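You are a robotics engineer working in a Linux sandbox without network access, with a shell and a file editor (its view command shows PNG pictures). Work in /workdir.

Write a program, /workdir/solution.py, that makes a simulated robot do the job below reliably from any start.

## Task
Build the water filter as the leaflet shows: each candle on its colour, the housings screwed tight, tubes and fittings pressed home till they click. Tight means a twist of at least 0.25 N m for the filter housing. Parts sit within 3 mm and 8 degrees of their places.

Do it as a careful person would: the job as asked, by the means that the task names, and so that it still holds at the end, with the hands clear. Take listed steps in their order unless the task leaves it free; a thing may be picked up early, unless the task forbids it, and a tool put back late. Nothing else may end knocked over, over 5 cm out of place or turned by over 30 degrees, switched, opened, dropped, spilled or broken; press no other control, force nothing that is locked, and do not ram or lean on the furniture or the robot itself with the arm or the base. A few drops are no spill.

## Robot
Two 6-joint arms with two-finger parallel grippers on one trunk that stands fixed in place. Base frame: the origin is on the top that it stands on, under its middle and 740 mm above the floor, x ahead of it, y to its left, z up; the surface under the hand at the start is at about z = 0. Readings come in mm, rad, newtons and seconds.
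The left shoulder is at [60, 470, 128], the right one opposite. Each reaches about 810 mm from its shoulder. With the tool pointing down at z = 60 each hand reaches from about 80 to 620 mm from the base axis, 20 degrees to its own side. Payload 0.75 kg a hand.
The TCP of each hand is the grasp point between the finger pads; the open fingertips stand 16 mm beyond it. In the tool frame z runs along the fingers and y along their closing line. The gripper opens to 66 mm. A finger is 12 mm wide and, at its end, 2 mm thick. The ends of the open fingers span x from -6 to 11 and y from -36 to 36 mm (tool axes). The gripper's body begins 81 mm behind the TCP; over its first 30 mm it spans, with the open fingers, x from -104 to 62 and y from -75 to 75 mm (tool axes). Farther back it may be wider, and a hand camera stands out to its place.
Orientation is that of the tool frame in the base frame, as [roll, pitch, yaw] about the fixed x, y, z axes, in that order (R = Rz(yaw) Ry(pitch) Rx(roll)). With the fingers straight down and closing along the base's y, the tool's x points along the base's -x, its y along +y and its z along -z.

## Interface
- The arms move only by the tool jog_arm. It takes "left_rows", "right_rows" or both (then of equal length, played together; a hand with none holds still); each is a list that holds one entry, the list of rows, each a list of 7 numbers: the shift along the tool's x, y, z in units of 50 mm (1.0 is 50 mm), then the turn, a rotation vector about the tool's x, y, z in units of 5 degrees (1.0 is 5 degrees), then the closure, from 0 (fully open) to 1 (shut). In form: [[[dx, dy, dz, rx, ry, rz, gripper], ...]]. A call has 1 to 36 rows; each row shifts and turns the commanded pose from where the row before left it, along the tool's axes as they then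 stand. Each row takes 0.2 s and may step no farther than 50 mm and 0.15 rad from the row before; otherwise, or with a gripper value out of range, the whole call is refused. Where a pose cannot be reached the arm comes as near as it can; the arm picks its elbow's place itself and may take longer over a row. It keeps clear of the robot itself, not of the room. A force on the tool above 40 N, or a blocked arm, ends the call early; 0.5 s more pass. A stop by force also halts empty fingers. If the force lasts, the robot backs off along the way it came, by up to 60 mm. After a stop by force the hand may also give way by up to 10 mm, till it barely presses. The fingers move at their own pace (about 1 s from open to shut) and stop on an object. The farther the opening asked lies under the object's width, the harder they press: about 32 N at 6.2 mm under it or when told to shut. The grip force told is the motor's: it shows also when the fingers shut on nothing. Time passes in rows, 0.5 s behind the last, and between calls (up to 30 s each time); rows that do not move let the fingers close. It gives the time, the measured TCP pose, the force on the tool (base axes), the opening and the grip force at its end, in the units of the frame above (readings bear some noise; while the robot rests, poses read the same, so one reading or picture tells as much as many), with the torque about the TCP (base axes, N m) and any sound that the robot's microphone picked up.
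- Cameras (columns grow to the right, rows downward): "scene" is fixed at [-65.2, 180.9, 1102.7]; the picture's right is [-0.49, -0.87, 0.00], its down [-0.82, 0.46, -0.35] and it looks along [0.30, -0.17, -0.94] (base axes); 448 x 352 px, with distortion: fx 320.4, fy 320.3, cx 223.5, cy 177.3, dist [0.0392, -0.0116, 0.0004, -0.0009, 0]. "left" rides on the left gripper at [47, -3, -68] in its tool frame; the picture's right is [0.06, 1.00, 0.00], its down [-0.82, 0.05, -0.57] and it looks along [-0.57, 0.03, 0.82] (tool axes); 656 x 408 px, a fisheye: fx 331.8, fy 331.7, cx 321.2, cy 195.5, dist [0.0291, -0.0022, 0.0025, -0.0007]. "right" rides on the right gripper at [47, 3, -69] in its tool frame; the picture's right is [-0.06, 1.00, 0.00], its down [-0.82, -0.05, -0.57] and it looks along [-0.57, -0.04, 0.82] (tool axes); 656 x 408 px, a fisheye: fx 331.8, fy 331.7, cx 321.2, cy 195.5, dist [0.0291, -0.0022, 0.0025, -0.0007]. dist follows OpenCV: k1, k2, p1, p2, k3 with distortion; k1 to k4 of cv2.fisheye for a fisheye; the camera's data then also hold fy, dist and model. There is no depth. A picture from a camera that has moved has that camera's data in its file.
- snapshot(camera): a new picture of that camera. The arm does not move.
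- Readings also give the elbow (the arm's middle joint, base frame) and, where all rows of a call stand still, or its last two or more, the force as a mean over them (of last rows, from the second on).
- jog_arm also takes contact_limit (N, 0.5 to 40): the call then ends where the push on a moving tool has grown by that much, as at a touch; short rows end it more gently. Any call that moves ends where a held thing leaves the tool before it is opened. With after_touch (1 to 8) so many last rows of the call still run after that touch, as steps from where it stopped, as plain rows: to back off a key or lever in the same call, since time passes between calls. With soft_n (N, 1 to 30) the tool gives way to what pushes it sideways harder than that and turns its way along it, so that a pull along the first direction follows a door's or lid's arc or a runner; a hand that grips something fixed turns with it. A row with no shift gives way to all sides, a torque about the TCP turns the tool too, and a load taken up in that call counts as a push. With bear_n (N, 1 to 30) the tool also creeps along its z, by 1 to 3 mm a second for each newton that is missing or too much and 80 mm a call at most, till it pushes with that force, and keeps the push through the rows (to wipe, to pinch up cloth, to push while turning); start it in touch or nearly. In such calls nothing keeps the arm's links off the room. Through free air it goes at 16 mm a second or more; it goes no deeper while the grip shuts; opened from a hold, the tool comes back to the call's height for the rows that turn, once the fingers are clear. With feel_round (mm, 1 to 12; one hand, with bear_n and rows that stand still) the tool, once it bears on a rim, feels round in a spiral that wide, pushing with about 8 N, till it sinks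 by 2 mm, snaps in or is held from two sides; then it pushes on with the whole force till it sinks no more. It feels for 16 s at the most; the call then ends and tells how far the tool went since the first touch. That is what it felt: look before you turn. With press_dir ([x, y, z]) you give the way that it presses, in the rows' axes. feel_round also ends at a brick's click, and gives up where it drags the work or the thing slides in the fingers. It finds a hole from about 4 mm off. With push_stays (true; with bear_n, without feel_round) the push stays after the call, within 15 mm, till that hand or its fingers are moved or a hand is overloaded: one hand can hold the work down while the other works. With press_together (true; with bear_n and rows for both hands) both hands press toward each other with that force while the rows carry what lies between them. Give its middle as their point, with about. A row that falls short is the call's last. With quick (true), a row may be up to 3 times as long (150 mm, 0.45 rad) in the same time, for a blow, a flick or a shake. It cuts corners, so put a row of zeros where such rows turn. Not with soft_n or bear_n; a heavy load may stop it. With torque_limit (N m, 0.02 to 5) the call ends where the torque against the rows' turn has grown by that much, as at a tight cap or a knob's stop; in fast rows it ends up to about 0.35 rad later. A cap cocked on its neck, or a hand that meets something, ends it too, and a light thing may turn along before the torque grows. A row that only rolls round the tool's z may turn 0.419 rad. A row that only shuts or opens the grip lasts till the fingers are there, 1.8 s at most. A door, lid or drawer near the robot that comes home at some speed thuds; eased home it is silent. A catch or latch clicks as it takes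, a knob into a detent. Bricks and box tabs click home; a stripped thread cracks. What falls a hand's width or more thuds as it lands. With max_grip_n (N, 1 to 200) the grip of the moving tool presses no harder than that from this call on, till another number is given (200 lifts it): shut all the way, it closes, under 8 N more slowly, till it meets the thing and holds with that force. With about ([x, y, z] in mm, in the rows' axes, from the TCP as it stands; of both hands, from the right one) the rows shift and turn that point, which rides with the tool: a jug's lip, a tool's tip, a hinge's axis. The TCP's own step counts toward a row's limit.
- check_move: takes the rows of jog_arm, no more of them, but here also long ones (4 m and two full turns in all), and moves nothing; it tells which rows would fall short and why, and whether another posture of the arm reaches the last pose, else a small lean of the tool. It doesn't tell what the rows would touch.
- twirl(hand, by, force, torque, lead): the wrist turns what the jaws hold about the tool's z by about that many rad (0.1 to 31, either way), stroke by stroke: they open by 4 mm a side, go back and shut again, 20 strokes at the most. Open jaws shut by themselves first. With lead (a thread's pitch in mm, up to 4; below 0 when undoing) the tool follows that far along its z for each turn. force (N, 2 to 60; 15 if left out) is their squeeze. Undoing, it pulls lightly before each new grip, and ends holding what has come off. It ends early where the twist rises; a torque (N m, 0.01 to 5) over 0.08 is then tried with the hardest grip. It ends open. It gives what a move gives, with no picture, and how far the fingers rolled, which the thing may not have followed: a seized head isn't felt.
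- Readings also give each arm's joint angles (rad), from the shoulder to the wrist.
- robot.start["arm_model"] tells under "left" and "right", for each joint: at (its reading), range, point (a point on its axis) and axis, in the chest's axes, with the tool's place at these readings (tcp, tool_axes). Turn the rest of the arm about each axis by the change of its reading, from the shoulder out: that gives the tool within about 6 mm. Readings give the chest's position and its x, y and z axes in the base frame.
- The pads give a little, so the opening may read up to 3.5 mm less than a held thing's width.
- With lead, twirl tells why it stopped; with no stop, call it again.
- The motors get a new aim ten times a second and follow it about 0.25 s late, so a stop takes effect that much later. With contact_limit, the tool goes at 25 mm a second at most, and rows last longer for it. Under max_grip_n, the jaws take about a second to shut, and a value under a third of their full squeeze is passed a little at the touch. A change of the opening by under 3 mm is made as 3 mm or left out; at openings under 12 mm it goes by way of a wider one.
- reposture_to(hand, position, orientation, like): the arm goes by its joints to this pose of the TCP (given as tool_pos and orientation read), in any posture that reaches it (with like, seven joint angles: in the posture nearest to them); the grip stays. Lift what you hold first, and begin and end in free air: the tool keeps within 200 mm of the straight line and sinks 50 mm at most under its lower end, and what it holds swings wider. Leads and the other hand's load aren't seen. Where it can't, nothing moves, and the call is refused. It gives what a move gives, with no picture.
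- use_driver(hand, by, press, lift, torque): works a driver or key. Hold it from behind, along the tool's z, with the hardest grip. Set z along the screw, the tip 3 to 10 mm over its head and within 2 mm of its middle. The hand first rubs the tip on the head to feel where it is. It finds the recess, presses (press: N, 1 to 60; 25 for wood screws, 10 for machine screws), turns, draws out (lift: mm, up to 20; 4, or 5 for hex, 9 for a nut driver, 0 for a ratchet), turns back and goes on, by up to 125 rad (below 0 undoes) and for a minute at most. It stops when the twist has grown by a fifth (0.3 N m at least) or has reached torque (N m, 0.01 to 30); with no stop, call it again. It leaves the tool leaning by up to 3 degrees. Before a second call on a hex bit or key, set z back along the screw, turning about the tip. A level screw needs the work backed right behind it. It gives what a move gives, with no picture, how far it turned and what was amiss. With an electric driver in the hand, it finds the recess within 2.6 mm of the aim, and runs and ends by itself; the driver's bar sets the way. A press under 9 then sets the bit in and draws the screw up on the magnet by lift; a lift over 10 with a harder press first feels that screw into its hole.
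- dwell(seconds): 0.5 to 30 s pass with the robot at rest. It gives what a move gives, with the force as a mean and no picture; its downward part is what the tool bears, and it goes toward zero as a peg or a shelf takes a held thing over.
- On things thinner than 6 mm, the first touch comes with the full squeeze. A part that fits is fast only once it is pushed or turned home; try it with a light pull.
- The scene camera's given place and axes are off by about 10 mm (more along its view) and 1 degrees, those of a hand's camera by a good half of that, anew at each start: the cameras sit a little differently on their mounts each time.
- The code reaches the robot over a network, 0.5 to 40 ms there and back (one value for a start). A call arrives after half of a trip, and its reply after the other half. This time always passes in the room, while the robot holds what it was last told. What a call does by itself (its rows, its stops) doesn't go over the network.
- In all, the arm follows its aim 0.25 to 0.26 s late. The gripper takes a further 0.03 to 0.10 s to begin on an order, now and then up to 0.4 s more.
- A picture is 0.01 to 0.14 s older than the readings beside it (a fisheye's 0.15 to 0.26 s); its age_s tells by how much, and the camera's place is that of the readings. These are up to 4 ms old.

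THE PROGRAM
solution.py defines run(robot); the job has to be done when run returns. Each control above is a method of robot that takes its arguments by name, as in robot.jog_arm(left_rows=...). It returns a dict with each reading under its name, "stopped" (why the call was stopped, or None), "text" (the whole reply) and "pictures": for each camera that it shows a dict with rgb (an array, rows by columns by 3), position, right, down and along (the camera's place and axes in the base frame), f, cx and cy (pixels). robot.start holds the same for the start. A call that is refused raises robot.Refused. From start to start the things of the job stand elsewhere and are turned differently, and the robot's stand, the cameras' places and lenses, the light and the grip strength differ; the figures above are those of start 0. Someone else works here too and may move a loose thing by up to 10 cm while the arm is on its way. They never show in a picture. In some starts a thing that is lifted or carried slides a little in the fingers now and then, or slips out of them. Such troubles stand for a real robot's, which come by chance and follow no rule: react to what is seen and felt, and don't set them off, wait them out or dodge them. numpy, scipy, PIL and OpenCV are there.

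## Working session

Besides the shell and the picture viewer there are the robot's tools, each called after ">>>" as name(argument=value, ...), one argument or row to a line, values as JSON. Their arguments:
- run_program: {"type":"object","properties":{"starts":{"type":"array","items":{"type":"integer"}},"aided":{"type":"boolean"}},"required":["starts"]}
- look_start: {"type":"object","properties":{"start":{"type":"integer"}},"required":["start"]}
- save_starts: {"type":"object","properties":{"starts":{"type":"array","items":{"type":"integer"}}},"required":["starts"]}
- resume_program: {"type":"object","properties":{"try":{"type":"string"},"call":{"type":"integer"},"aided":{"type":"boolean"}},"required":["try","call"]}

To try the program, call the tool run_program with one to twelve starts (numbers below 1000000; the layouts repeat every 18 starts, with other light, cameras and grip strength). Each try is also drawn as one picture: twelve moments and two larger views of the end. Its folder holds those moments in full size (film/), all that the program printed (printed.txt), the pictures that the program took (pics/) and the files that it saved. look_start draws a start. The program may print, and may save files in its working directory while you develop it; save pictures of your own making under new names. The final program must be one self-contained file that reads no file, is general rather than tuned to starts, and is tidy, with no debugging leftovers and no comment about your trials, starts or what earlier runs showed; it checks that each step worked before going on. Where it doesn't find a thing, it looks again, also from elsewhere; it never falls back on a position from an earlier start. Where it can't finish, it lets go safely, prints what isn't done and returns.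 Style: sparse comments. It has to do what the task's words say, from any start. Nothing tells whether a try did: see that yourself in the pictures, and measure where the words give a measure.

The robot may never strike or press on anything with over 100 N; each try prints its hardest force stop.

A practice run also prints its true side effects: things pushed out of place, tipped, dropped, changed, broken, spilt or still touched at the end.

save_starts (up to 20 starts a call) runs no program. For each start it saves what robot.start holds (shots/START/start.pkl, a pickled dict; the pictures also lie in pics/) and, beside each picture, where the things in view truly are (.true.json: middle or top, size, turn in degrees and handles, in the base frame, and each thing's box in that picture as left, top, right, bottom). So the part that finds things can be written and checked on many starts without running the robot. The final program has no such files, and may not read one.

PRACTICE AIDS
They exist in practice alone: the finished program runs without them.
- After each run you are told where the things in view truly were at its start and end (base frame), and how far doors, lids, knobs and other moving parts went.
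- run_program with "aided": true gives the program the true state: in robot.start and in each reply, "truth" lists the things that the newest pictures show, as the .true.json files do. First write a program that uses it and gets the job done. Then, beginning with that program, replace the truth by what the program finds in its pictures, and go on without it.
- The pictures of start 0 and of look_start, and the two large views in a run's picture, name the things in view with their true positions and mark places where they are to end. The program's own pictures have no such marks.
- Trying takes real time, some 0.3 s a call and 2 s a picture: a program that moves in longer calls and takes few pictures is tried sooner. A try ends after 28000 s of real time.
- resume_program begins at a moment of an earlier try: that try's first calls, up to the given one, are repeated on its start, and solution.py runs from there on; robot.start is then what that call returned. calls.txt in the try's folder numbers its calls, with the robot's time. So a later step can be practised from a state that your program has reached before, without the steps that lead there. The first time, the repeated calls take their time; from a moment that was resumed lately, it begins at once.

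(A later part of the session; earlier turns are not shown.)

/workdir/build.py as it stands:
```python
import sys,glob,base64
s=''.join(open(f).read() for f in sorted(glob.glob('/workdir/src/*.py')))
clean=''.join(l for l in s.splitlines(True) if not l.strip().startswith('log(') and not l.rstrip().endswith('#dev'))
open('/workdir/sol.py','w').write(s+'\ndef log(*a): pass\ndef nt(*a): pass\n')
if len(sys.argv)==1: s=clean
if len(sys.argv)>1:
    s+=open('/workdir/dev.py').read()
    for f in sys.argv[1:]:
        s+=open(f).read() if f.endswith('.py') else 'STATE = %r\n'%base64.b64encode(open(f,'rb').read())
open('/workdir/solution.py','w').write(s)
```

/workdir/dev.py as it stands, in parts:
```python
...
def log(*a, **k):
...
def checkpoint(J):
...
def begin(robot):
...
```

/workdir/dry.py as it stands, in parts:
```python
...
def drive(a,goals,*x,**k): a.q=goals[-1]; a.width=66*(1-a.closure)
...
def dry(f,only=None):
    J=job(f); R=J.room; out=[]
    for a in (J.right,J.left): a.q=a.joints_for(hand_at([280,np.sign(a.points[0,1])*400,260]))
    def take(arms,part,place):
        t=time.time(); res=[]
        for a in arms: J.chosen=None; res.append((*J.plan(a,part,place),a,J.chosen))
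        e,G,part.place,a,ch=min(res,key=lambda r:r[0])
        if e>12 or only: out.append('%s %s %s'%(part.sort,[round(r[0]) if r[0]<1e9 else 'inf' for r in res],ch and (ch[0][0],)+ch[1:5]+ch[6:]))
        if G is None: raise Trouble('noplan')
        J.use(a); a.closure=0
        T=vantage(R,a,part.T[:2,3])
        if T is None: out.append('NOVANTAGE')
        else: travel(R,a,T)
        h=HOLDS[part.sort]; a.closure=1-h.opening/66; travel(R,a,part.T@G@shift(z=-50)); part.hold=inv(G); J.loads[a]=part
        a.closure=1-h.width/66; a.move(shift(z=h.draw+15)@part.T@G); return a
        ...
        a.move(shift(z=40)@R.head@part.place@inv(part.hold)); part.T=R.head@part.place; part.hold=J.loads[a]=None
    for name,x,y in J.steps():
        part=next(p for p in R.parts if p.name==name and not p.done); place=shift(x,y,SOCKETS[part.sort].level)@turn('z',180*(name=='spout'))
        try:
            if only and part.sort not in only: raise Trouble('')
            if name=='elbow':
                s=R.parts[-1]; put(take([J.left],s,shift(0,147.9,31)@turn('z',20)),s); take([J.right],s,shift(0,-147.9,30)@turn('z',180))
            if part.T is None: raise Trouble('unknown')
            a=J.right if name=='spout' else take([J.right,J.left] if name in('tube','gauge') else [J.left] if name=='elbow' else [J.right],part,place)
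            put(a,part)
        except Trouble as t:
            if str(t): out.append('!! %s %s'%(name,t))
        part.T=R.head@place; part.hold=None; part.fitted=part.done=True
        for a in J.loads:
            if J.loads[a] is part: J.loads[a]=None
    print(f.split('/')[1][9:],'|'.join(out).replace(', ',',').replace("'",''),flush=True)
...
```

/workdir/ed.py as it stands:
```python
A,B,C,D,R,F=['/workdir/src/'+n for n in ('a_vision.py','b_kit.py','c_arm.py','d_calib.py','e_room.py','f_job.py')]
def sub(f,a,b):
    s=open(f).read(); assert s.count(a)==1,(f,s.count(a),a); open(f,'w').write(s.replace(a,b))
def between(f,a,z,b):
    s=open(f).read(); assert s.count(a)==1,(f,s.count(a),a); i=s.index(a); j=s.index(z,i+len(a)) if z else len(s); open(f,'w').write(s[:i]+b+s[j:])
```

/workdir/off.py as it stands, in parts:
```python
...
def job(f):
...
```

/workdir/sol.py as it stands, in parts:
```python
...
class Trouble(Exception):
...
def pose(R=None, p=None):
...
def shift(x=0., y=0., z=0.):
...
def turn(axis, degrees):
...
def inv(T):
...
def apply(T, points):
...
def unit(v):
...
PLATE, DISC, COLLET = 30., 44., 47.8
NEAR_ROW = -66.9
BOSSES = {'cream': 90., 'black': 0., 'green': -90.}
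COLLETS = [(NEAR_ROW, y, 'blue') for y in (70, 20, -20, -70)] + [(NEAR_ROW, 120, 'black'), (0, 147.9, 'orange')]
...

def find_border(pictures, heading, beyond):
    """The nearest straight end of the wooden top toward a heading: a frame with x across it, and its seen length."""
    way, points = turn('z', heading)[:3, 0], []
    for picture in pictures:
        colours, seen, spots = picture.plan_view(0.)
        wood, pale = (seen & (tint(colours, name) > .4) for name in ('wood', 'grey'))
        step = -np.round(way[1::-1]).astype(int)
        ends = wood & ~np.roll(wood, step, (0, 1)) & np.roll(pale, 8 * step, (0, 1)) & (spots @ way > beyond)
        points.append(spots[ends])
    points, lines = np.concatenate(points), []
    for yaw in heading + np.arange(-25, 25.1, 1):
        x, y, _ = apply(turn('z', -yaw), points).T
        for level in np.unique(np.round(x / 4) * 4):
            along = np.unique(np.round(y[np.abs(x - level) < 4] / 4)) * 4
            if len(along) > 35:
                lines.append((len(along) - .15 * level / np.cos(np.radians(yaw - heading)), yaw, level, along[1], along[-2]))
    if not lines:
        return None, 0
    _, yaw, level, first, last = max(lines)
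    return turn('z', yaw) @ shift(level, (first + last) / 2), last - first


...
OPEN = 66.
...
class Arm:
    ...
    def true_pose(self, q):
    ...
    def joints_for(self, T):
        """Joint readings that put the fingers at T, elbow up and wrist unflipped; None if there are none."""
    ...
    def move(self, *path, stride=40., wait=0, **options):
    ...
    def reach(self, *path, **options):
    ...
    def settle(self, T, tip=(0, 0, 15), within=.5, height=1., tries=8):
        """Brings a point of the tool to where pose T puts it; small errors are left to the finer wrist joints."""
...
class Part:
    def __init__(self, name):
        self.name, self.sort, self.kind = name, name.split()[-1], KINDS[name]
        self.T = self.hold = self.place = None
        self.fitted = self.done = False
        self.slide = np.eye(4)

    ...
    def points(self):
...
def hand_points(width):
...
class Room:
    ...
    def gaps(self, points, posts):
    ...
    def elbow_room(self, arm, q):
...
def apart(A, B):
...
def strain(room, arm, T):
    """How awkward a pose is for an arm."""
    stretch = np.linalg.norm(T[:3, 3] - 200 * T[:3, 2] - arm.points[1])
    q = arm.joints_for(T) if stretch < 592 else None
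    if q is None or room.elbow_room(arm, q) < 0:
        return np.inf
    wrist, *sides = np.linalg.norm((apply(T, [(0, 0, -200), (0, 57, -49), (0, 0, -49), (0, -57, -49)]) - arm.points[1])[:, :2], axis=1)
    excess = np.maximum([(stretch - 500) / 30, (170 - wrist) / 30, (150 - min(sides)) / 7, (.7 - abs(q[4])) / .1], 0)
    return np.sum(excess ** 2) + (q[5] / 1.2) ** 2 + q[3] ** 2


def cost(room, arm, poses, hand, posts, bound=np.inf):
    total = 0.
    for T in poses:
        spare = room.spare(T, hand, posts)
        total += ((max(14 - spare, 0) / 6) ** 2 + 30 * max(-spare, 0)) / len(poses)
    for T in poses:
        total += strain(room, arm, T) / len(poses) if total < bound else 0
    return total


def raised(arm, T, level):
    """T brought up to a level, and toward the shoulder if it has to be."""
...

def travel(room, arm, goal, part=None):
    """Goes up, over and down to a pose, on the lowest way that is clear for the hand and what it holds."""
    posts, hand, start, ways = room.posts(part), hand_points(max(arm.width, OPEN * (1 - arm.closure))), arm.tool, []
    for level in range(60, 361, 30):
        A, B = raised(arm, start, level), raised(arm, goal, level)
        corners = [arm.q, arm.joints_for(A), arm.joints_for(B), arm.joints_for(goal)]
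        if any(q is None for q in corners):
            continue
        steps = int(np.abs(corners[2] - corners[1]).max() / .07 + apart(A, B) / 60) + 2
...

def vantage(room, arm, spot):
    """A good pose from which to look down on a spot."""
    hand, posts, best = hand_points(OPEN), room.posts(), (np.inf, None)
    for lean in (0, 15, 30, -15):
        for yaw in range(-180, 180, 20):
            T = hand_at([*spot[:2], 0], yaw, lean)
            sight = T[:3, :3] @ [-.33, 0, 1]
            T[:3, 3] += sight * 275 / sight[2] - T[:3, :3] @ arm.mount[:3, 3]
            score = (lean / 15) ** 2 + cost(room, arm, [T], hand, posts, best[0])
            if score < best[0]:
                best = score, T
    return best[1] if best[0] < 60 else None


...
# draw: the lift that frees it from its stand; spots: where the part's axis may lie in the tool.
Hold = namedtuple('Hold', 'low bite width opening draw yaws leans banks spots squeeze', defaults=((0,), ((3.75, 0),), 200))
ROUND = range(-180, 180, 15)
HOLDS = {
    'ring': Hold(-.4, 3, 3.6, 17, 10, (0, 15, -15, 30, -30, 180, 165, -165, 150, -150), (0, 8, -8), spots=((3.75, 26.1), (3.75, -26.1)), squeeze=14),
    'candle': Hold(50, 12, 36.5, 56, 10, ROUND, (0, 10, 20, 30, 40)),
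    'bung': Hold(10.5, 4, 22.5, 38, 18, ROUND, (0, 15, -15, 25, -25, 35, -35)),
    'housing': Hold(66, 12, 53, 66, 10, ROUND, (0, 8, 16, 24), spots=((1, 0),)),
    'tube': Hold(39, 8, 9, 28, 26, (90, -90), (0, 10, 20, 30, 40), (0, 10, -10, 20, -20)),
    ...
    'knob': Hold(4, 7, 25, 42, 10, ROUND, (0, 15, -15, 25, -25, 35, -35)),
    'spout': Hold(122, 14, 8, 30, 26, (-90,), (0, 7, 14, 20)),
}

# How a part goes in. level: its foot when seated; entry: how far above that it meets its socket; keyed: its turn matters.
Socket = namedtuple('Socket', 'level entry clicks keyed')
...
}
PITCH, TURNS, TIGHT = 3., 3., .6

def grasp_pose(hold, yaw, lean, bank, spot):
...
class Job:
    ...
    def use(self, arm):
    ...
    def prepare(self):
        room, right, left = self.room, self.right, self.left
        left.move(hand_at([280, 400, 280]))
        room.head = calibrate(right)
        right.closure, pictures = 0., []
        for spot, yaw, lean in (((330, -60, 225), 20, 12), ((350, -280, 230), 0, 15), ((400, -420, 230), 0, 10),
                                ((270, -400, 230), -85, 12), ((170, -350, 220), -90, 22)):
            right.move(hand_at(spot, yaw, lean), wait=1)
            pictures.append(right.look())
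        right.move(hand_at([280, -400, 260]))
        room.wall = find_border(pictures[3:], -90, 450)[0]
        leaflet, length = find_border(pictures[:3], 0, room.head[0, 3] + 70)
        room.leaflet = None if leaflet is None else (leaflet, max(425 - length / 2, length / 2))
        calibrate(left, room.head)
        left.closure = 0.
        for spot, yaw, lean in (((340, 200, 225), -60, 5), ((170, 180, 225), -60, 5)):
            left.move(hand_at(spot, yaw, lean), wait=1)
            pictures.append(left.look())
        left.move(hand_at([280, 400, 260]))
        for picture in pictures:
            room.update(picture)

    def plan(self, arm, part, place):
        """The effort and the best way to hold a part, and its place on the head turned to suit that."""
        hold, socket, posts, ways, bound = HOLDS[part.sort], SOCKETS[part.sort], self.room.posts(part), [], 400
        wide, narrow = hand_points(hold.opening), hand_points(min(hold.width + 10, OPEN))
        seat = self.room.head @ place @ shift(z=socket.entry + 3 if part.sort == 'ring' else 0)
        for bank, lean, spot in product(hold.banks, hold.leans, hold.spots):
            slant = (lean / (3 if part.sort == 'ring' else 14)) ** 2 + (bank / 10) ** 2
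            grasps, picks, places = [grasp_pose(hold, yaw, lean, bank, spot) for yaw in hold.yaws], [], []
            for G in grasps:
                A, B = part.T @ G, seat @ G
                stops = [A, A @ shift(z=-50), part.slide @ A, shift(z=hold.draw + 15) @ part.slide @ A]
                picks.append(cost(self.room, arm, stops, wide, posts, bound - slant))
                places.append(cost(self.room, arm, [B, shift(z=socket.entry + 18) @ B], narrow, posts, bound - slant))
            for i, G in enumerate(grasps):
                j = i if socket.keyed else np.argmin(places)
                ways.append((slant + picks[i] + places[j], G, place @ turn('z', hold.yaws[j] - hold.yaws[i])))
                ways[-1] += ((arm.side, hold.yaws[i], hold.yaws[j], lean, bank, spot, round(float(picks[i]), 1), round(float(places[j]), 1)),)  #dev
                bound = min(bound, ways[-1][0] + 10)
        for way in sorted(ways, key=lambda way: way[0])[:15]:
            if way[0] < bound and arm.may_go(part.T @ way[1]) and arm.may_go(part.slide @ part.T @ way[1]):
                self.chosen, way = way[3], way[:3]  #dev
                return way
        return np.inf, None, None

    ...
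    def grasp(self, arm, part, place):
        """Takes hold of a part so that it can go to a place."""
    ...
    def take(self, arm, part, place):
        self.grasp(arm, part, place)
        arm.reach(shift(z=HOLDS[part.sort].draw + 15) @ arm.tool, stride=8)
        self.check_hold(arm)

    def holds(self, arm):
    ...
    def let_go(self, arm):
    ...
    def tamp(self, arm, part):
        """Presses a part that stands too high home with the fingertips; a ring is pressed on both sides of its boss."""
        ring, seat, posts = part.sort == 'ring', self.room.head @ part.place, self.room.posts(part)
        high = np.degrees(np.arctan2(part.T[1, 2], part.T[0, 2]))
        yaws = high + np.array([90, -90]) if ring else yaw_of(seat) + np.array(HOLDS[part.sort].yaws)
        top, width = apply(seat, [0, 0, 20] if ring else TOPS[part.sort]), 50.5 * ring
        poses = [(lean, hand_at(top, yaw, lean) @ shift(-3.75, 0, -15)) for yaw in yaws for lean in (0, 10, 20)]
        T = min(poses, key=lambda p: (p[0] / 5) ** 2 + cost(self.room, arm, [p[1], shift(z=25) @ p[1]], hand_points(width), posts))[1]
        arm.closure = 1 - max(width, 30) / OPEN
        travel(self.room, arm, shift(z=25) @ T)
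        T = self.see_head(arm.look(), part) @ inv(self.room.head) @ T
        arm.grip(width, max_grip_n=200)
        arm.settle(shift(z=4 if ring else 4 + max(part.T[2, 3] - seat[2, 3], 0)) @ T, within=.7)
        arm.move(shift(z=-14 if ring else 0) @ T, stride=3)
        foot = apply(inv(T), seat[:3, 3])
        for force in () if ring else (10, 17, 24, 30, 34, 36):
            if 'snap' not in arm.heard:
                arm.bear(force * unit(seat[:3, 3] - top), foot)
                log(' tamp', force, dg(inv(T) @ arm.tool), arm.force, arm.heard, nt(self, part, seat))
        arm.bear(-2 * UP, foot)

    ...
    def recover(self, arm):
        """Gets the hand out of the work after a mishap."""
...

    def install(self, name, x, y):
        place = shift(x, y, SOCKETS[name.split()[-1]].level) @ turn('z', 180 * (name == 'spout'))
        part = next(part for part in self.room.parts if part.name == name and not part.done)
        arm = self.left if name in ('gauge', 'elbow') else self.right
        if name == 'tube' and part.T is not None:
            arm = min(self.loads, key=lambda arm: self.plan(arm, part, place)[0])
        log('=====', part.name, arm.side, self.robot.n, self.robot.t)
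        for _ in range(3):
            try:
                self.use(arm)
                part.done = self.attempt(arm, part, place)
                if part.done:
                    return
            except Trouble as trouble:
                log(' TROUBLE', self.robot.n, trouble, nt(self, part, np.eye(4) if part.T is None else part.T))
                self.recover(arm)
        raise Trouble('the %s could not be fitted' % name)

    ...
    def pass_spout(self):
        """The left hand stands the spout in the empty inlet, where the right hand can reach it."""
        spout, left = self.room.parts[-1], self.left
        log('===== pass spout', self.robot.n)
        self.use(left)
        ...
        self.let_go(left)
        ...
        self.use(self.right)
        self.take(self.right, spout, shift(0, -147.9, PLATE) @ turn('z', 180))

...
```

View /workdir/v/a.png

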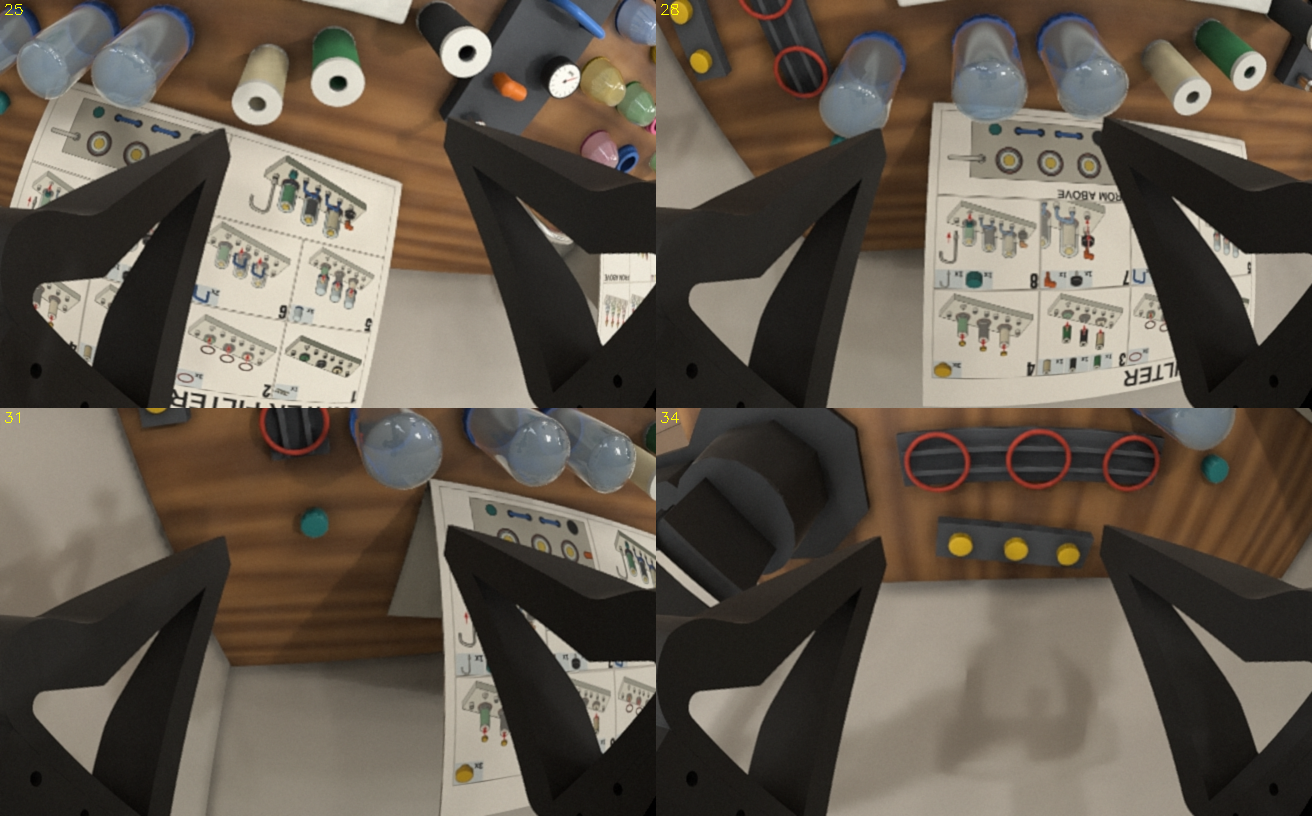

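```bash
cd /workdir && cat > /tmp/e.py <<'E'
from ed import *
sub(B,"def find_border(pictures, heading, beyond):","def find_border(pictures, heading, beyond, longest):")
sub(B,"            if len(along) > 35:\n","            if len(along) > 35:\n                along = max((along[(along >= first) & (along < first + longest)] for first in along), key=len)\n")
sub(F,"-90, 450)[0]","-90, 450, 1000)[0]")
sub(F,"room.head[0, 3] + 70)","room.head[0, 3] + 70, LEAFLET + 15)")
sub(F,"max(425 - length / 2, length / 2)","max(LEAFLET - length / 2, length / 2)")
sub(B,"NEAR_ROW = -66.9\n","NEAR_ROW, LEAFLET = -66.9, 425.\n")
between(R,"def travel(","def vantage(",'''def straight(arm, first, last):
    """Joint goals that carry the tool along a straight line; None if it cannot go there."""
    A, B = arm.true_pose(first), arm.true_pose(last)
    steps = int(np.abs(last - first).max() / .12 + apart(A, B) / 50) + 2
    way = [arm.joints_for(pose(arm.true_pose(q)[:3, :3], p)) for q, p in zip(np.linspace(first, last, steps), np.linspace(A[:3, 3], B[:3, 3], steps))]
    return None if any(q is None for q in way) or np.abs(np.diff(way, axis=0)).max() > .4 else way


def crossings(arm, start, goal):
    """Ways from above one pose to above another: the direct ones from low to high, then those round by the middle of the table."""
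    for detour, level in [*product([None], range(60, 361, 30)), *product((60, 120), (180, 240, 300))]:
        corners = [raised(arm, start, level), raised(arm, goal, level)]
        if detour:
            corners[1:1] = [raised(arm, pose(p=detour * unit(([330, -200, 0] - T[:3, 3]) * [2, 1, 0])) @ T, level) for T in corners]
        corners = [arm.joints_for(T) for T in corners]
        if any(q is None for q in corners):
            continue
        legs = list(zip(corners, corners[1:]))
        yield [q for a, b in legs for q in np.linspace(a, b, int(np.abs((b - a) * [2.5, 2, 2, 1, 1, 1]).max() / .12) + 2)]
        lines = [straight(arm, a, b) for a, b in legs]
        if all(lines):
            yield sum(lines, [])


def travel(room, arm, goal, part=None):
    """Goes up, over and down to a pose, on the first way that is clear for the hand and what it holds."""
    posts, hand, start = room.posts(part), hand_points(max(arm.width, OPEN * (1 - arm.closure))), arm.tool
    load = apply(part.hold, part.points()) if part else hand[:12]
    last, best = arm.joints_for(goal), (-12, None)
    ends = [min(room.spare(T, hand, posts), 0) for T in (start, goal)]

    def spare(T):
        away = min(apart(T, start), apart(T, goal), 40)
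        wanted = min(10, *(end + .1 * np.linalg.norm(T[:3, 3] - E[:3, 3]) * (away > 5) for end, E in zip(ends, (start, goal))))
        below = min(room.gaps(apply(T, load), posts).min(), apply(T, load)[:, 2].min() - 100) - .4 * away if away > 5 else np.inf
        return min(room.spare(T, hand, posts) - wanted, below)

    for over in crossings(arm, start, goal) if last is not None else ():
        poses, least = [arm.true_pose(q) for q in over], np.inf
        for T in poses + [*np.linspace(start, poses[0], 5)[1:-1], *np.linspace(goal, poses[-1], 5)[1:-1]]:
            least = min(least, spare(T)) if least > best[0] else least
        if least > best[0] + 1:
            least = min(least, *(room.elbow_room(arm, q) for q in over))
        if least > best[0] + 1:
            best = least, [*over[:-1:2], over[-1], last]
        if best[0] > -1:
            break
    way = best[1]
    if way is None:
        raise Trouble('there is no clear way for the %s arm' % arm.side)
    if best[0] < -1: log(' tight way', best[0])  #dev
    if arm.drive([q for q, before in zip(way, [arm.q] + way) if np.abs(q - before).max() > 1e-4] or way[-1:], 45., wait=1):
        raise Trouble('the %s arm met something on its way' % arm.side)


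''')
sub('/workdir/dry.py',"    J=job(f); R=J.room; out=[]\n","    J=job(f); R=J.room; out=[]; sol.log=lambda *a: out.append('tight%d'%a[1]); R.leaflet=(R.leaflet[0]@shift(y=R.leaflet[1]-214),214)\n")
sub('/workdir/dry.py',"            a=J.right if name","            if name=='spout' and part.hold is None: raise Trouble('')\n            a=J.right if name")
E
PYTHONPATH=. python3 /tmp/e.py && python3 build.py && time OMP_NUM_THREADS=1 python3 dry.py bung tube gauge elbow spout knob 2>&1 | cut -c1-600
```

```text
12 bung [11] (r,60,150,-25,0,0.9,7.1)|bung [10] (r,60,0,-25,0,0.7,5.9)|bung [9] (r,60,30,-25,0,0.7,5.5)|tube [6,29] (r,90,90,0,-10,4.5,0.2)|tube [4,10] (r,90,90,10,-10,1.4,0.6)|gauge [12,3] (l,-60,-60,20,0,1.0,0.2)|spout [4] (l,-90,-90,20,0,0.2,1.9)|spout [11] (r,-90,-90,0,0,9.8,0.8)|elbow [3] (l,-90,-90,10,0,0.1,2.5)|!! elbow there is no clear way for the right arm|!! spout there is no clear way for the right arm|knob [2] (r,-15,30,15,0,0.0,0.3)
3 bung [9] (r,60,90,-15,0,1.4,6.0)|bung [29] (r,30,60,-35,0,16.9,5.4)|bung [306] (r,30,45,-35,0,294.2,5.4)|tube [5,inf] (r,90,90,20,-10,0.8,1.7)|tube [6,18] (r,90,90,20,-10,1.5,1.7)|gauge [15,4] (l,-60,-60,20,0,0.5,1.4)|spout [8] (l,-90,-90,20,0,0.7,5.3)|tight-5|spout [6] (r,-90,-90,0,0,5.2,0.7)|elbow [5] (l,-90,-90,20,0,0.6,2.5)|knob [8] (r,60,165,-25,0,0.9,3.5)|!! knob there is no clear way for the right arm
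5 bung [8] (r,-15,45,15,0,1.1,5.6)|bung [8] (r,60,0,-15,0,0.8,6.1)|bung [7] (r,45,30,-15,0,0.4,5.6)|tube [17,26] (r,90,90,30,-10,7.4,3.7)|tube [38,11] (l,-90,-90,20,10,2.1,6.1)|gauge [inf,3] (l,-60,-60,20,0,0.9,0.2)|spout [5] (l,-90,-90,20,0,1.6,1.4)|spout [inf] None|!! elbow noplan|knob [3] (r,60,15,0,0,1.2,2.2)
0 bung [9] (r,60,150,-15,0,0.8,7.3)|bung [7] (r,60,45,-15,0,0.7,5.6)|bung [7] (r,60,45,-15,0,0.6,5.6)|tube [12,28] (r,90,90,30,-10,2.8,3.9)|tube [11,13] (r,90,90,20,-10,6.1,1.6)|gauge [28,3] (l,-60,-60,20,0,1.0,0.3)|spout [5] (l,-90,-90,20,0,0.9,2.3)|spout [10] (r,-90,-90,0,0,9.7,0.7)|elbow [4] (l,-90,-90,20,0,0.8,1.1)|!! elbow there is no clear way for the right arm|!! spout there is no clear way for the right arm|knob [2] (r,0,30,15,0,0.0,0.4)
1 bung [7] (r,60,60,0,0,1.3,5.8)|bung [56] (r,45,15,-35,0,44.4,5.7)|bung [10] (r,45,45,-25,0,1.6,5.5)|tube [8,27] (r,90,90,20,-10,2.7,2.5)|tube [7,11] (r,90,90,20,-10,2.1,2.3)|gauge [17,4] (l,-60,-60,20,0,1.3,0.2)|spout [4] (l,-90,-90,20,0,0.7,1.4)|spout [8] (r,-90,-90,0,0,7.2,0.8)|elbow [3] (l,-90,-90,10,0,0.3,1.9)|tight-3|knob [7] (r,75,165,-25,0,1.0,2.8)
10 bung [10] (r,60,-30,-15,0,1.7,7.2)|bung [8] (r,60,45,-15,0,1.3,5.6)|bung [28] (r,30,30,-35,0,16.0,5.4)|tube [12,inf] (r,90,90,20,-10,6.9,2.1)|tube [19,13] (l,-90,-90,20,10,0.9,9.0)|gauge [inf,3] (l,-60,-60,20,0,0.4,0.6)|spout [8] (l,-90,-90,20,0,3.1,3.2)|!! elbow there is no clear way for the left arm|!! spout there is no clear way for the right arm|knob [7] (r,75,165,-25,0,0.9,3.0)
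13 bung [11] (r,60,135,-25,0,0.7,6.7)|bung [10] (r,60,45,-25,0,0.8,5.5)|bung [22] (r,45,45,-35,0,10.7,5.4)|tube [11,inf] (r,90,90,20,-10,5.9,2.2)|tube [9,16] (r,90,90,20,-10,4.3,2.1)|gauge [26,4] (l,-60,-60,20,0,1.3,0.8)|spout [9] (l,-90,-90,20,0,3.6,3.7)|!! elbow there is no clear way for the left arm|!! spout there is no clear way for the right arm|knob [5] (r,60,165,-15,0,0.8,3.4)
11 bung [7] (r,60,60,0,0,1.3,5.8)|bung [9] (r,75,45,-15,0,2.3,5.6)|bung [8] (r,60,30,-15,0,0.9,5.6)|tube [10,inf] (r,90,90,20,-10,5.3,2.0)|tube [8,17] (r,90,90,20,-10,3.0,1.8)|gauge [25,4] (l,-60,-60,20,0,0.7,1.1)|spout [7] (l,-90,-90,20,0,0.8,4.3)|tight-4|spout [7] (r,-90,-90,0,0,6.1,0.9)|elbow [5] (l,-90,-90,20,0,0.7,1.9)|tight-3|knob [6] (r,75,165,-15,0,1.1,3.4)
14 bung [9] (r,60,150,-15,0,0.7,7.5)|bung [15] (r,30,0,-25,0,5.4,5.9)|bung [7] (r,60,30,-15,0,0.7,5.6)|tube [11,40] (r,90,-90,20,10,0.8,6.8)|tube [6,11] (r,90,90,20,-10,1.0,1.5)|gauge [14,3] (l,-60,-60,20,0,0.9,0.1)|spout [4] (l,-90,-90,20,0,0.4,1.8)|spout [11] (r,-90,-90,0,0,10.4,0.8)|elbow [3] (l,-90,-90,10,0,0.3,2.4)|!! elbow there is no clear way for the right arm|!! spout there is no clear way for the right arm|knob [3] (r,45,15,0,0,0.9,2.3)
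2 bung [7] (r,45,60,0,0,1.2,6.0)|bung [9] (r,15,15,-25,0,0.3,5.8)|bung [7] (r,60,45,0,0,1.1,5.8)|tube [6,27] (r,90,90,20,-10,1.3,1.7)|tube [5,11] (r,90,90,20,-10,0.4,1.5)|gauge [13,3] (l,-60,-60,20,0,1.2,0.1)|spout [4] (l,-90,-90,20,0,0.6,1.4)|spout [10] (r,-90,-90,0,0,9.3,0.7)|elbow [3] (l,-90,-90,10,0,0.4,2.0)|tight-10|knob [5] (r,45,165,-15,0,0.6,3.2)
4 bung [48] (r,30,-30,-35,0,35.4,6.8)|bung [11] (r,45,15,-25,0,1.9,5.7)|!! bung unknown|tube [11,57] (r,90,90,20,-10,5.5,2.0)|tube [8,11] (r,90,90,20,-10,3.2,1.7)|gauge [23,3] (l,-60,-60,20,0,0.6,0.2)|spout [5] (l,-90,-90,20,0,0.6,2.1)|spout [10] (r,-90,-90,0,0,8.9,0.8)|elbow [4] (l,-90,-90,10,0,0.3,2.8)|tight-10|knob [2] (r,-15,30,15,0,0.0,0.4)
6 bung [14] (r,15,-30,-25,0,3.4,7.0)|bung [7] (r,45,45,0,0,0.8,5.8)|bung [7] (r,30,30,-15,0,0.3,5.6)|tube [4,44] (r,90,90,10,-10,1.7,0.8)|!! tube unknown|gauge [11,3] (l,-60,-60,20,0,0.8,0.2)|spout [4] (l,-90,-90,20,0,0.4,1.7)|spout [9] (r,-90,-90,0,0,8.5,0.8)|elbow [3] (l,-90,-90,10,0,0.2,2.3)|tight-10|knob [2] (r,-30,30,15,0,0.1,0.4)
7 bung [9] (r,45,135,-15,0,0.5,6.9)|bung [7] (r,45,60,-15,0,0.5,5.6)|bung [7] (r,45,45,-15,0,0.5,5.6)|tube [10,inf] (r,90,90,20,-10,5.2,1.8)|tube [7,13] (r,90,90,20,-10,2.5,1.5)|gauge [23,3] (l,-60,-60,20,0,0.1,0.7)|spout [12] (l,-90,-90,20,0,5.5,4.4)|!! elbow there is no clear way for the left arm|!! spout there is no clear way for the right arm|!! knob unknown
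8 bung [7] (r,45,45,0,0,1.1,5.9)|bung [8] (r,45,45,-15,0,1.4,5.6)|bung [34] (r,45,30,-35,0,22.7,5.4)|tube [6,inf] (r,90,90,0,0,3.6,2.7)|tube [3,13] (r,90,90,10,-10,1.1,0.6)|gauge [10,4] (l,-60,-60,20,0,0.7,0.8)|spout [7] (l,-90,-90,20,0,0.2,4.7)|tight-5|spout [9] (r,-90,-90,0,0,7.7,0.9)|elbow [5] (l,-90,-90,20,0,0.4,2.3)|tight-6|knob [2] (r,-15,30,15,0,0.2,0.3)
9 bung [9] (r,60,150,-15,0,0.5,7.4)|bung [8] (r,60,45,0,0,2.2,5.8)|bung [8] (r,60,45,-15,0,0.8,5.6)|tube [13,inf] (r,90,90,30,-10,2.9,4.7)|tube [12,14] (r,90,90,20,-10,7.3,1.9)|gauge [30,3] (l,-60,-60,20,0,1.0,0.4)|spout [6] (l,-90,-90,20,0,1.2,3.0)|spout [11] (r,-90,-90,0,0,10.1,0.8)|elbow [4] (l,-90,-90,20,0,1.0,1.4)|!! elbow there is no clear way for the right arm|!! spout there is no clear way for the right arm|knob [2] (r,-15,30,15,0,0.0,0.5)
real	1m38.123s
user	2m49.356s
sys	0m18.159s
```

```bash
cd /workdir && cat > /tmp/e.py <<'E'
from ed import *
sub(F,"(-90,), (0, 7, 14, 20))","(-90,), (0, 7, -7, 14, -14))")
sub(R,"apply(T, load)[:, 2].min() - 100)","apply(T, load)[:, 2].min() - floor)")
sub(R,"    last, best = arm.joints_for(goal), (-12, None)\n","    last, best = arm.joints_for(goal), (-12, None)\n    floor = 45 if all(other.fitted for other in room.parts if other.name == 'housing') else 100\n")
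sub('/workdir/dry.py',"        if e>12 or only:","        if e>12 or part.sort in only[:2]:")
sub('/workdir/dry.py',"out.append('tight%d'%a[1])","out.append('tight%d@%s'%(a[1],sys._getframe(2).f_code.co_name))")
E
PYTHONPATH=. python3 /tmp/e.py && python3 build.py && time OMP_NUM_THREADS=1 python3 dry.py spout knob gauge elbow 2>&1 | cut -c1-600
```

```text
3 spout [inf] None|!! elbow noplan|knob [8] (r,60,165,-25,0,0.9,3.5)|!! knob there is no clear way for the right arm
12 spout [5] (l,-90,-90,14,0,0.1,4.2)|spout [7] (r,-90,-90,-14,0,5.5,0.6)|knob [2] (r,-15,30,15,0,0.0,0.3)
5 spout [7] (l,-90,-90,14,0,2.3,3.4)|spout [9] (r,-90,-90,-14,0,7.7,0.7)|knob [3] (r,60,15,0,0,1.2,2.2)
0 spout [7] (l,-90,-90,14,0,0.9,4.9)|spout [7] (r,-90,-90,-14,0,5.6,0.6)|knob [2] (r,0,30,15,0,0.0,0.4)
10 spout [12] (l,-90,-90,14,0,5.0,6.1)|spout [7] (r,-90,-90,-14,0,5.1,0.7)|knob [7] (r,75,165,-25,0,0.9,3.0)
1 spout [5] (l,-90,-90,14,0,0.5,3.4)|spout [6] (r,-90,-90,-14,0,4.1,0.6)|knob [7] (r,75,165,-25,0,1.0,2.8)
11 spout [10] (l,-90,-90,14,0,1.2,7.6)|spout [5] (r,-90,-90,-14,0,3.7,0.7)|knob [6] (r,75,165,-15,0,1.1,3.4)
13 spout [13] (l,-90,-90,14,0,5.4,6.8)|spout [6] (r,-90,-90,-14,0,3.8,0.7)|knob [5] (r,60,165,-15,0,0.8,3.4)
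2 spout [5] (l,-90,-90,14,0,0.5,3.4)|spout [7] (r,-90,-90,-14,0,5.2,0.6)|knob [5] (r,45,165,-15,0,0.6,3.2)
14 spout [5] (l,-90,-90,14,0,0.3,4.0)|spout [8] (r,-90,-90,-14,0,5.9,0.6)|knob [3] (r,45,15,0,0,0.9,2.3)
6 spout [5] (l,-90,-90,14,0,0.3,3.8)|spout [6] (r,-90,-90,-14,0,4.8,0.6)|knob [2] (r,-30,30,15,0,0.1,0.4)
4 spout [6] (l,-90,-90,14,0,0.9,4.5)|spout [7] (r,-90,-90,-14,0,4.9,0.6)|knob [2] (r,-15,30,15,0,0.0,0.4)
7 spout [16] (l,-90,-90,14,0,7.6,7.7)|spout [6] (r,-90,-90,-14,0,4.9,0.5)|!! knob unknown
8 spout [inf] None|!! elbow noplan|knob [2] (r,-15,30,15,0,0.2,0.3)
9 spout [9] (l,-90,-90,14,0,1.7,5.8)|spout [7] (r,-90,-90,-14,0,5.8,0.6)|knob [2] (r,-15,30,15,0,0.0,0.5)
real	0m37.051s
user	1m3.107s
sys	0m6.663s
```

```bash
cd /workdir && cat > /tmp/a.py <<'E'
import sys; sys.path.insert(0,'/workdir')
from dry import *
for f in ('runs/021_start3/s0061.pkl','runs/024_start8/s0061.pkl'):
    J=job(f); R=J.room; s=R.parts[-1]; a=J.left
    G=grasp_pose(HOLDS['spout'],-90,14,0,(3.75,0)); B=R.head@shift(0,147.9,31)@turn('z',20)@G
    for T in (s.T@G,s.T@G@shift(z=-50),B,shift(z=26)@B,shift(z=36)@B):
        print(T[:3,3],np.linalg.norm(T[:3,3]-200*T[:3,2]-a.points[1]),a.joints_for(T))
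print(np.linalg.norm(np.diff(a.points,axis=0),axis=1), np.linalg.norm(a.points[4]-a.points[2]),np.linalg.norm(a.home[:3,3]-a.points[4]))
J=job('runs/021_start3/s0061.pkl'); R=J.room; k=R.parts[-2]; a=J.right
G=grasp_pose(HOLDS['knob'],60,-25,0,(3.75,0)); A=shift(z=25)@k.T@G; B=R.head@shift(NEAR_ROW,-120,36.5+28)@turn('z',105)@G
hand=hand_points(25); posts=np.array(R.fixed)
for over in crossings(a,A,B):
    P_=[a.true_pose(q) for q in over]; print(len(over),round(P_[0][2,3]),np.round([R.spare(T,hand,posts) for T in P_][::2]).astype(int),round(min(R.elbow_room(a,q) for q in over)))
E
python3 /tmp/a.py | cut -c1-160 | sed -n '1,11p;20,50p'
```

```text
[359.6   88.19 143.6 ] 486.0105784558593 [ 0.82  0.29  1.5   0.21  1.18 -0.85]
[359.57 103.12 191.32] 498.77283394861655 [ 0.8   0.23  1.43  0.2   1.31 -0.84]
[284.67 -63.88 169.67] 581.1641327999899 [ 1.16  0.65  0.81  0.    1.48 -0.14]
[284.67 -63.88 195.67] 592.1872422937088 [ 1.16  0.67  0.68  0.    1.59 -0.14]
[284.67 -63.88 205.67] 596.6743985543075 [ 1.16  0.69  0.61  0.    1.63 -0.13]
[312.54  99.44 143.67] 444.4075935244247 [ 0.92  0.14  1.71  0.17  1.02 -0.37]
[308.58 113.57 191.47] 457.18747870733466 [ 0.9   0.06  1.65  0.17  1.16 -0.36]
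[315.45 -44.42 169.67] 576.8520757352135 [ 1.09  0.62  0.86  0.08  1.42 -0.11]
[315.45 -44.42 195.67] 587.9560340385053 [ 1.09  0.64  0.74  0.08  1.52 -0.1 ]
[315.45 -44.42 205.67] 592.4752365432709 [ 1.09  0.65  0.68  0.08  1.57 -0.1 ]
[ 48.   305.87 199.98  99.98 104.82] 299.958430453288 199.73847901693856
31 180 [ 13  41  69  97 122 145 157 150 143 136 129 122 115 109 103  96] -31
20 180 [ 13  42  72 100 114 103  96  93  92  94] -31
31 210 [ 13  41  69  97 122 145 167 170 164 158 152 146 140 134 129 122] -34
20 210 [ 13  42  72 100 128 128 122 117 116 119] -34
31 240 [ 13  41  69  97 122 145 167 188 187 182 176 171 164 158 151 144] -35
20 240 [ 13  42  72 100 128 152 143 138 138 141] -35
31 270 [ 13  41  69  97 122 145 167 188 208 205 198 192 186 179 172 166] -33
20 270 [ 13  42  72 100 128 157 165 160 160 163] -33
31 300 [ 13  41  69  97 122 145 167 188 208 218 219 213 207 201 194 188] -28
20 300 [ 13  42  72 100 128 157 176 183 182 185] -28
31 330 [ 13  41  69  97 122 145 167 188 208 218 226 232 229 223 217 211] -22
20 330 [ 13  42  72 100 128 157 176 193 205 208] -22
31 360 [ 13  41  69  97 122 145 168 188 208 218 226 232 237 228 223 225] -13
20 360 [ 13  42  72 100 128 157 176 193 213 231] -13
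33 180 [ 13  43  72  85 111 137 161 162 156 151 147 143 139 135 133 113  96] -31
23 180 [ 13  52  72 107 141 133 126 124 126 133 119  96] -31
33 240 [ 13  43  72  85 111 137 161 185 196 192 189 185 182 179 178 163 144] -35
23 240 [ 13  52  72 107 141 175 172 171 172 178 167 144] -35
33 300 [ 13  43  72  85 111 137 161 185 209 226 237 234 231 223 219 207 188] -28
23 300 [ 13  52  72 107 141 175 207 216 219 219 213 188] -28
34 180 [ 13  44  74 103 131 143 159 169 176 175 175 177 177 177 155 130 107] -31
27 180 [ 13  52  91 131 148 169 163 162 165 175 177 149 119  96] -31
34 240 [ 13  44  74 103 131 143 168 193 204 211 211 212 215 217 195 176 156] -35
27 240 [ 13  52  91 131 148 183 202 200 203 211 217 190 167 144] -35
34 300 [ 13  44  74 103 131 143 168 193 219 243 252 257 236 226 214 211 200] -28
27 300 [ 13  52  91 131 148 183 216 247 250 235 226 220 213 188] -28
```

```bash
cd /workdir && cat > /tmp/e.py <<'E'
from ed import *
sub(F,"(-90,), (0, 7, -7, 14, -14))","(-90,), (0, 7, -7, 14, -14, 20), ease=7)")
sub(F,"squeeze=14)","squeeze=14, ease=3)")
sub(F,"spots squeeze', defaults=((0,), ((3.75, 0),), 200))","spots squeeze ease', defaults=((0,), ((3.75, 0),), 200, 14))")
sub(F,"(lean / (3 if part.sort == 'ring' else 14))","(lean / hold.ease)")
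sub(R,"stretch < 592","stretch < 600")
sub(R,"> 594:","> 599.9:")
sub(F,"[B, shift(z=socket.entry + 18) @ B]","[B, shift(z=socket.entry + 18) @ B]")
sub(R,"        total += strain(room, arm, T) / len(poses) if total < bound else 0\n","""        total += strain(room, arm, T) / len(poses) if total < bound else 0
    if total < bound and T[2, 3] < 160 and strain(room, arm, raised(arm, T, 160)) == np.inf:
        total += 50
""")
between(F,"# How a part goes in.","PITCH, TURNS","""# How a part goes in. level: its foot when seated; entry: how far above that it meets its socket; top: where fingertips can
# press it; keyed: its turn matters.
Socket = namedtuple('Socket', 'level entry top clicks keyed', defaults=(False, False))
SOCKETS = {
    'ring': Socket(30.8, 14, (0, 0, 20)),
    'candle': Socket(DISC, 12, (0, 11, 75)),
    'bung': Socket(109.8, 9, (0, 0, 18)),
    'housing': Socket(32.7, 95, None),
    'tube': Socket(29, 19, (0, 0, 53.5), True),
    'gauge': Socket(29, 19, (0, 0, 43), True, True),
    'elbow': Socket(29, 19, (0, 0, 42), True, True),
    'knob': Socket(36.5, 10, (0, 0, 20)),
    'spout': Socket(29, 19, (0, 22, 165), True, True),
}
""")
sub(F,"apply(seat, [0, 0, 20] if ring else TOPS[part.sort])","apply(seat, SOCKETS[part.sort].top)")
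sub(F,"shift(0, -147.9, PLATE) @","shift(0, -147.9, SOCKETS['spout'].level) @")
sub(F,"        self.grasp(arm, part, place)\n        arm.reach(","        self.grasp(arm, part, place)\n        part.source = arm.tool @ part.hold\n        arm.reach(")
sub(R,"self.T = self.hold = self.place = None","self.T = self.hold = self.source = self.place = None")
sub(F,"    def install(self",'''    def put_back(self, arm):
        part = self.loads[arm]
        self.use(arm)
        home = part.source @ inv(part.hold)
        travel(self.room, arm, shift(z=HOLDS[part.sort].draw + 15) @ home, part)
        arm.settle(shift(z=HOLDS[part.sort].draw) @ home, part.hold[:3, 3])
        arm.move(home, stride=4, contact_limit=12)
        self.let_go(arm)
        self.recover(arm)

    def install(self''')
E
PYTHONPATH=. python3 /tmp/e.py && python3 build.py && OMP_NUM_THREADS=1 python3 dry.py spout knob gauge elbow 2>&1 | cut -c1-200 | head -8; cat > exp.py <<'E'
def run(robot):
    J=begin(robot)
    def guard(f,*a):
        try: f(*a)
        except Exception as e:
            log('FAILED',f.__name__,a,e if isinstance(e,Trouble) else traceback.format_exc())
            try:
                arm=J.busy; J.recover(arm)
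                if J.loads[arm]: J.put_back(arm)
            except Exception: log(traceback.format_exc())
            return True
    n=sum(p.done for p in J.room.parts)
    for k,(name,x,y) in enumerate(J.steps()):
        if k<n: continue
        if k==6: guard(J.free_bungs)
        if name=='elbow' and J.room.parts[-1].hold is None: guard(J.pass_spout); checkpoint(J)
        if guard(J.install,name,x,y):
            p=next(p for p in J.room.parts if p.name==name and not p.done); p.done=True
            if name=='housing': p.place=shift(x,y,32.7)
        checkpoint(J)
    guard(J.park,J.right); log('END',J.robot.n,J.robot.t)
E
python3 build.py exp.py
```

```text
3 spout [13] (l,-90,-90,14,0,0.5,8.9)|spout [6] (r,-90,-90,-7,0,4.2,0.6)|knob [35] (r,-90,60,35,0,19.2,9.3)
12 spout [8] (l,-90,-90,14,0,0.1,4.3)|spout [9] (r,-90,-90,-7,0,7.5,0.7)|knob [2] (r,-15,30,15,0,0.0,0.3)
0 spout [10] (l,-90,-90,14,0,0.9,4.9)|spout [9] (r,-90,-90,-7,0,7.5,0.6)|knob [2] (r,0,30,15,0,0.0,0.4)
5 spout [10] (l,-90,-90,14,0,2.3,3.5)|spout [12] (r,-90,-90,-7,0,10.0,0.8)|tight-5@park|knob [3] (r,60,15,0,0,1.2,2.2)
10 spout [15] (l,-90,-90,20,0,3.1,3.3)|spout [9] (r,-90,-90,-7,0,6.8,0.8)|knob [7] (r,75,165,-25,0,0.9,3.0)
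1 spout [8] (l,-90,-90,14,0,0.5,3.5)|spout [7] (r,-90,-90,-7,0,5.4,0.7)|knob [8] (r,75,150,-25,0,1.0,3.9)
11 spout [13] (l,-90,-90,14,0,1.2,7.6)|spout [6] (r,-90,-90,-7,0,4.7,0.7)|knob [6] (r,75,165,-15,0,1.1,3.4)
13 spout [15] (l,-90,-90,20,0,3.6,3.7)|spout [7] (r,-90,-90,-7,0,5.1,0.8)|knob [5] (r,60,165,-15,0,0.8,3.4)
```

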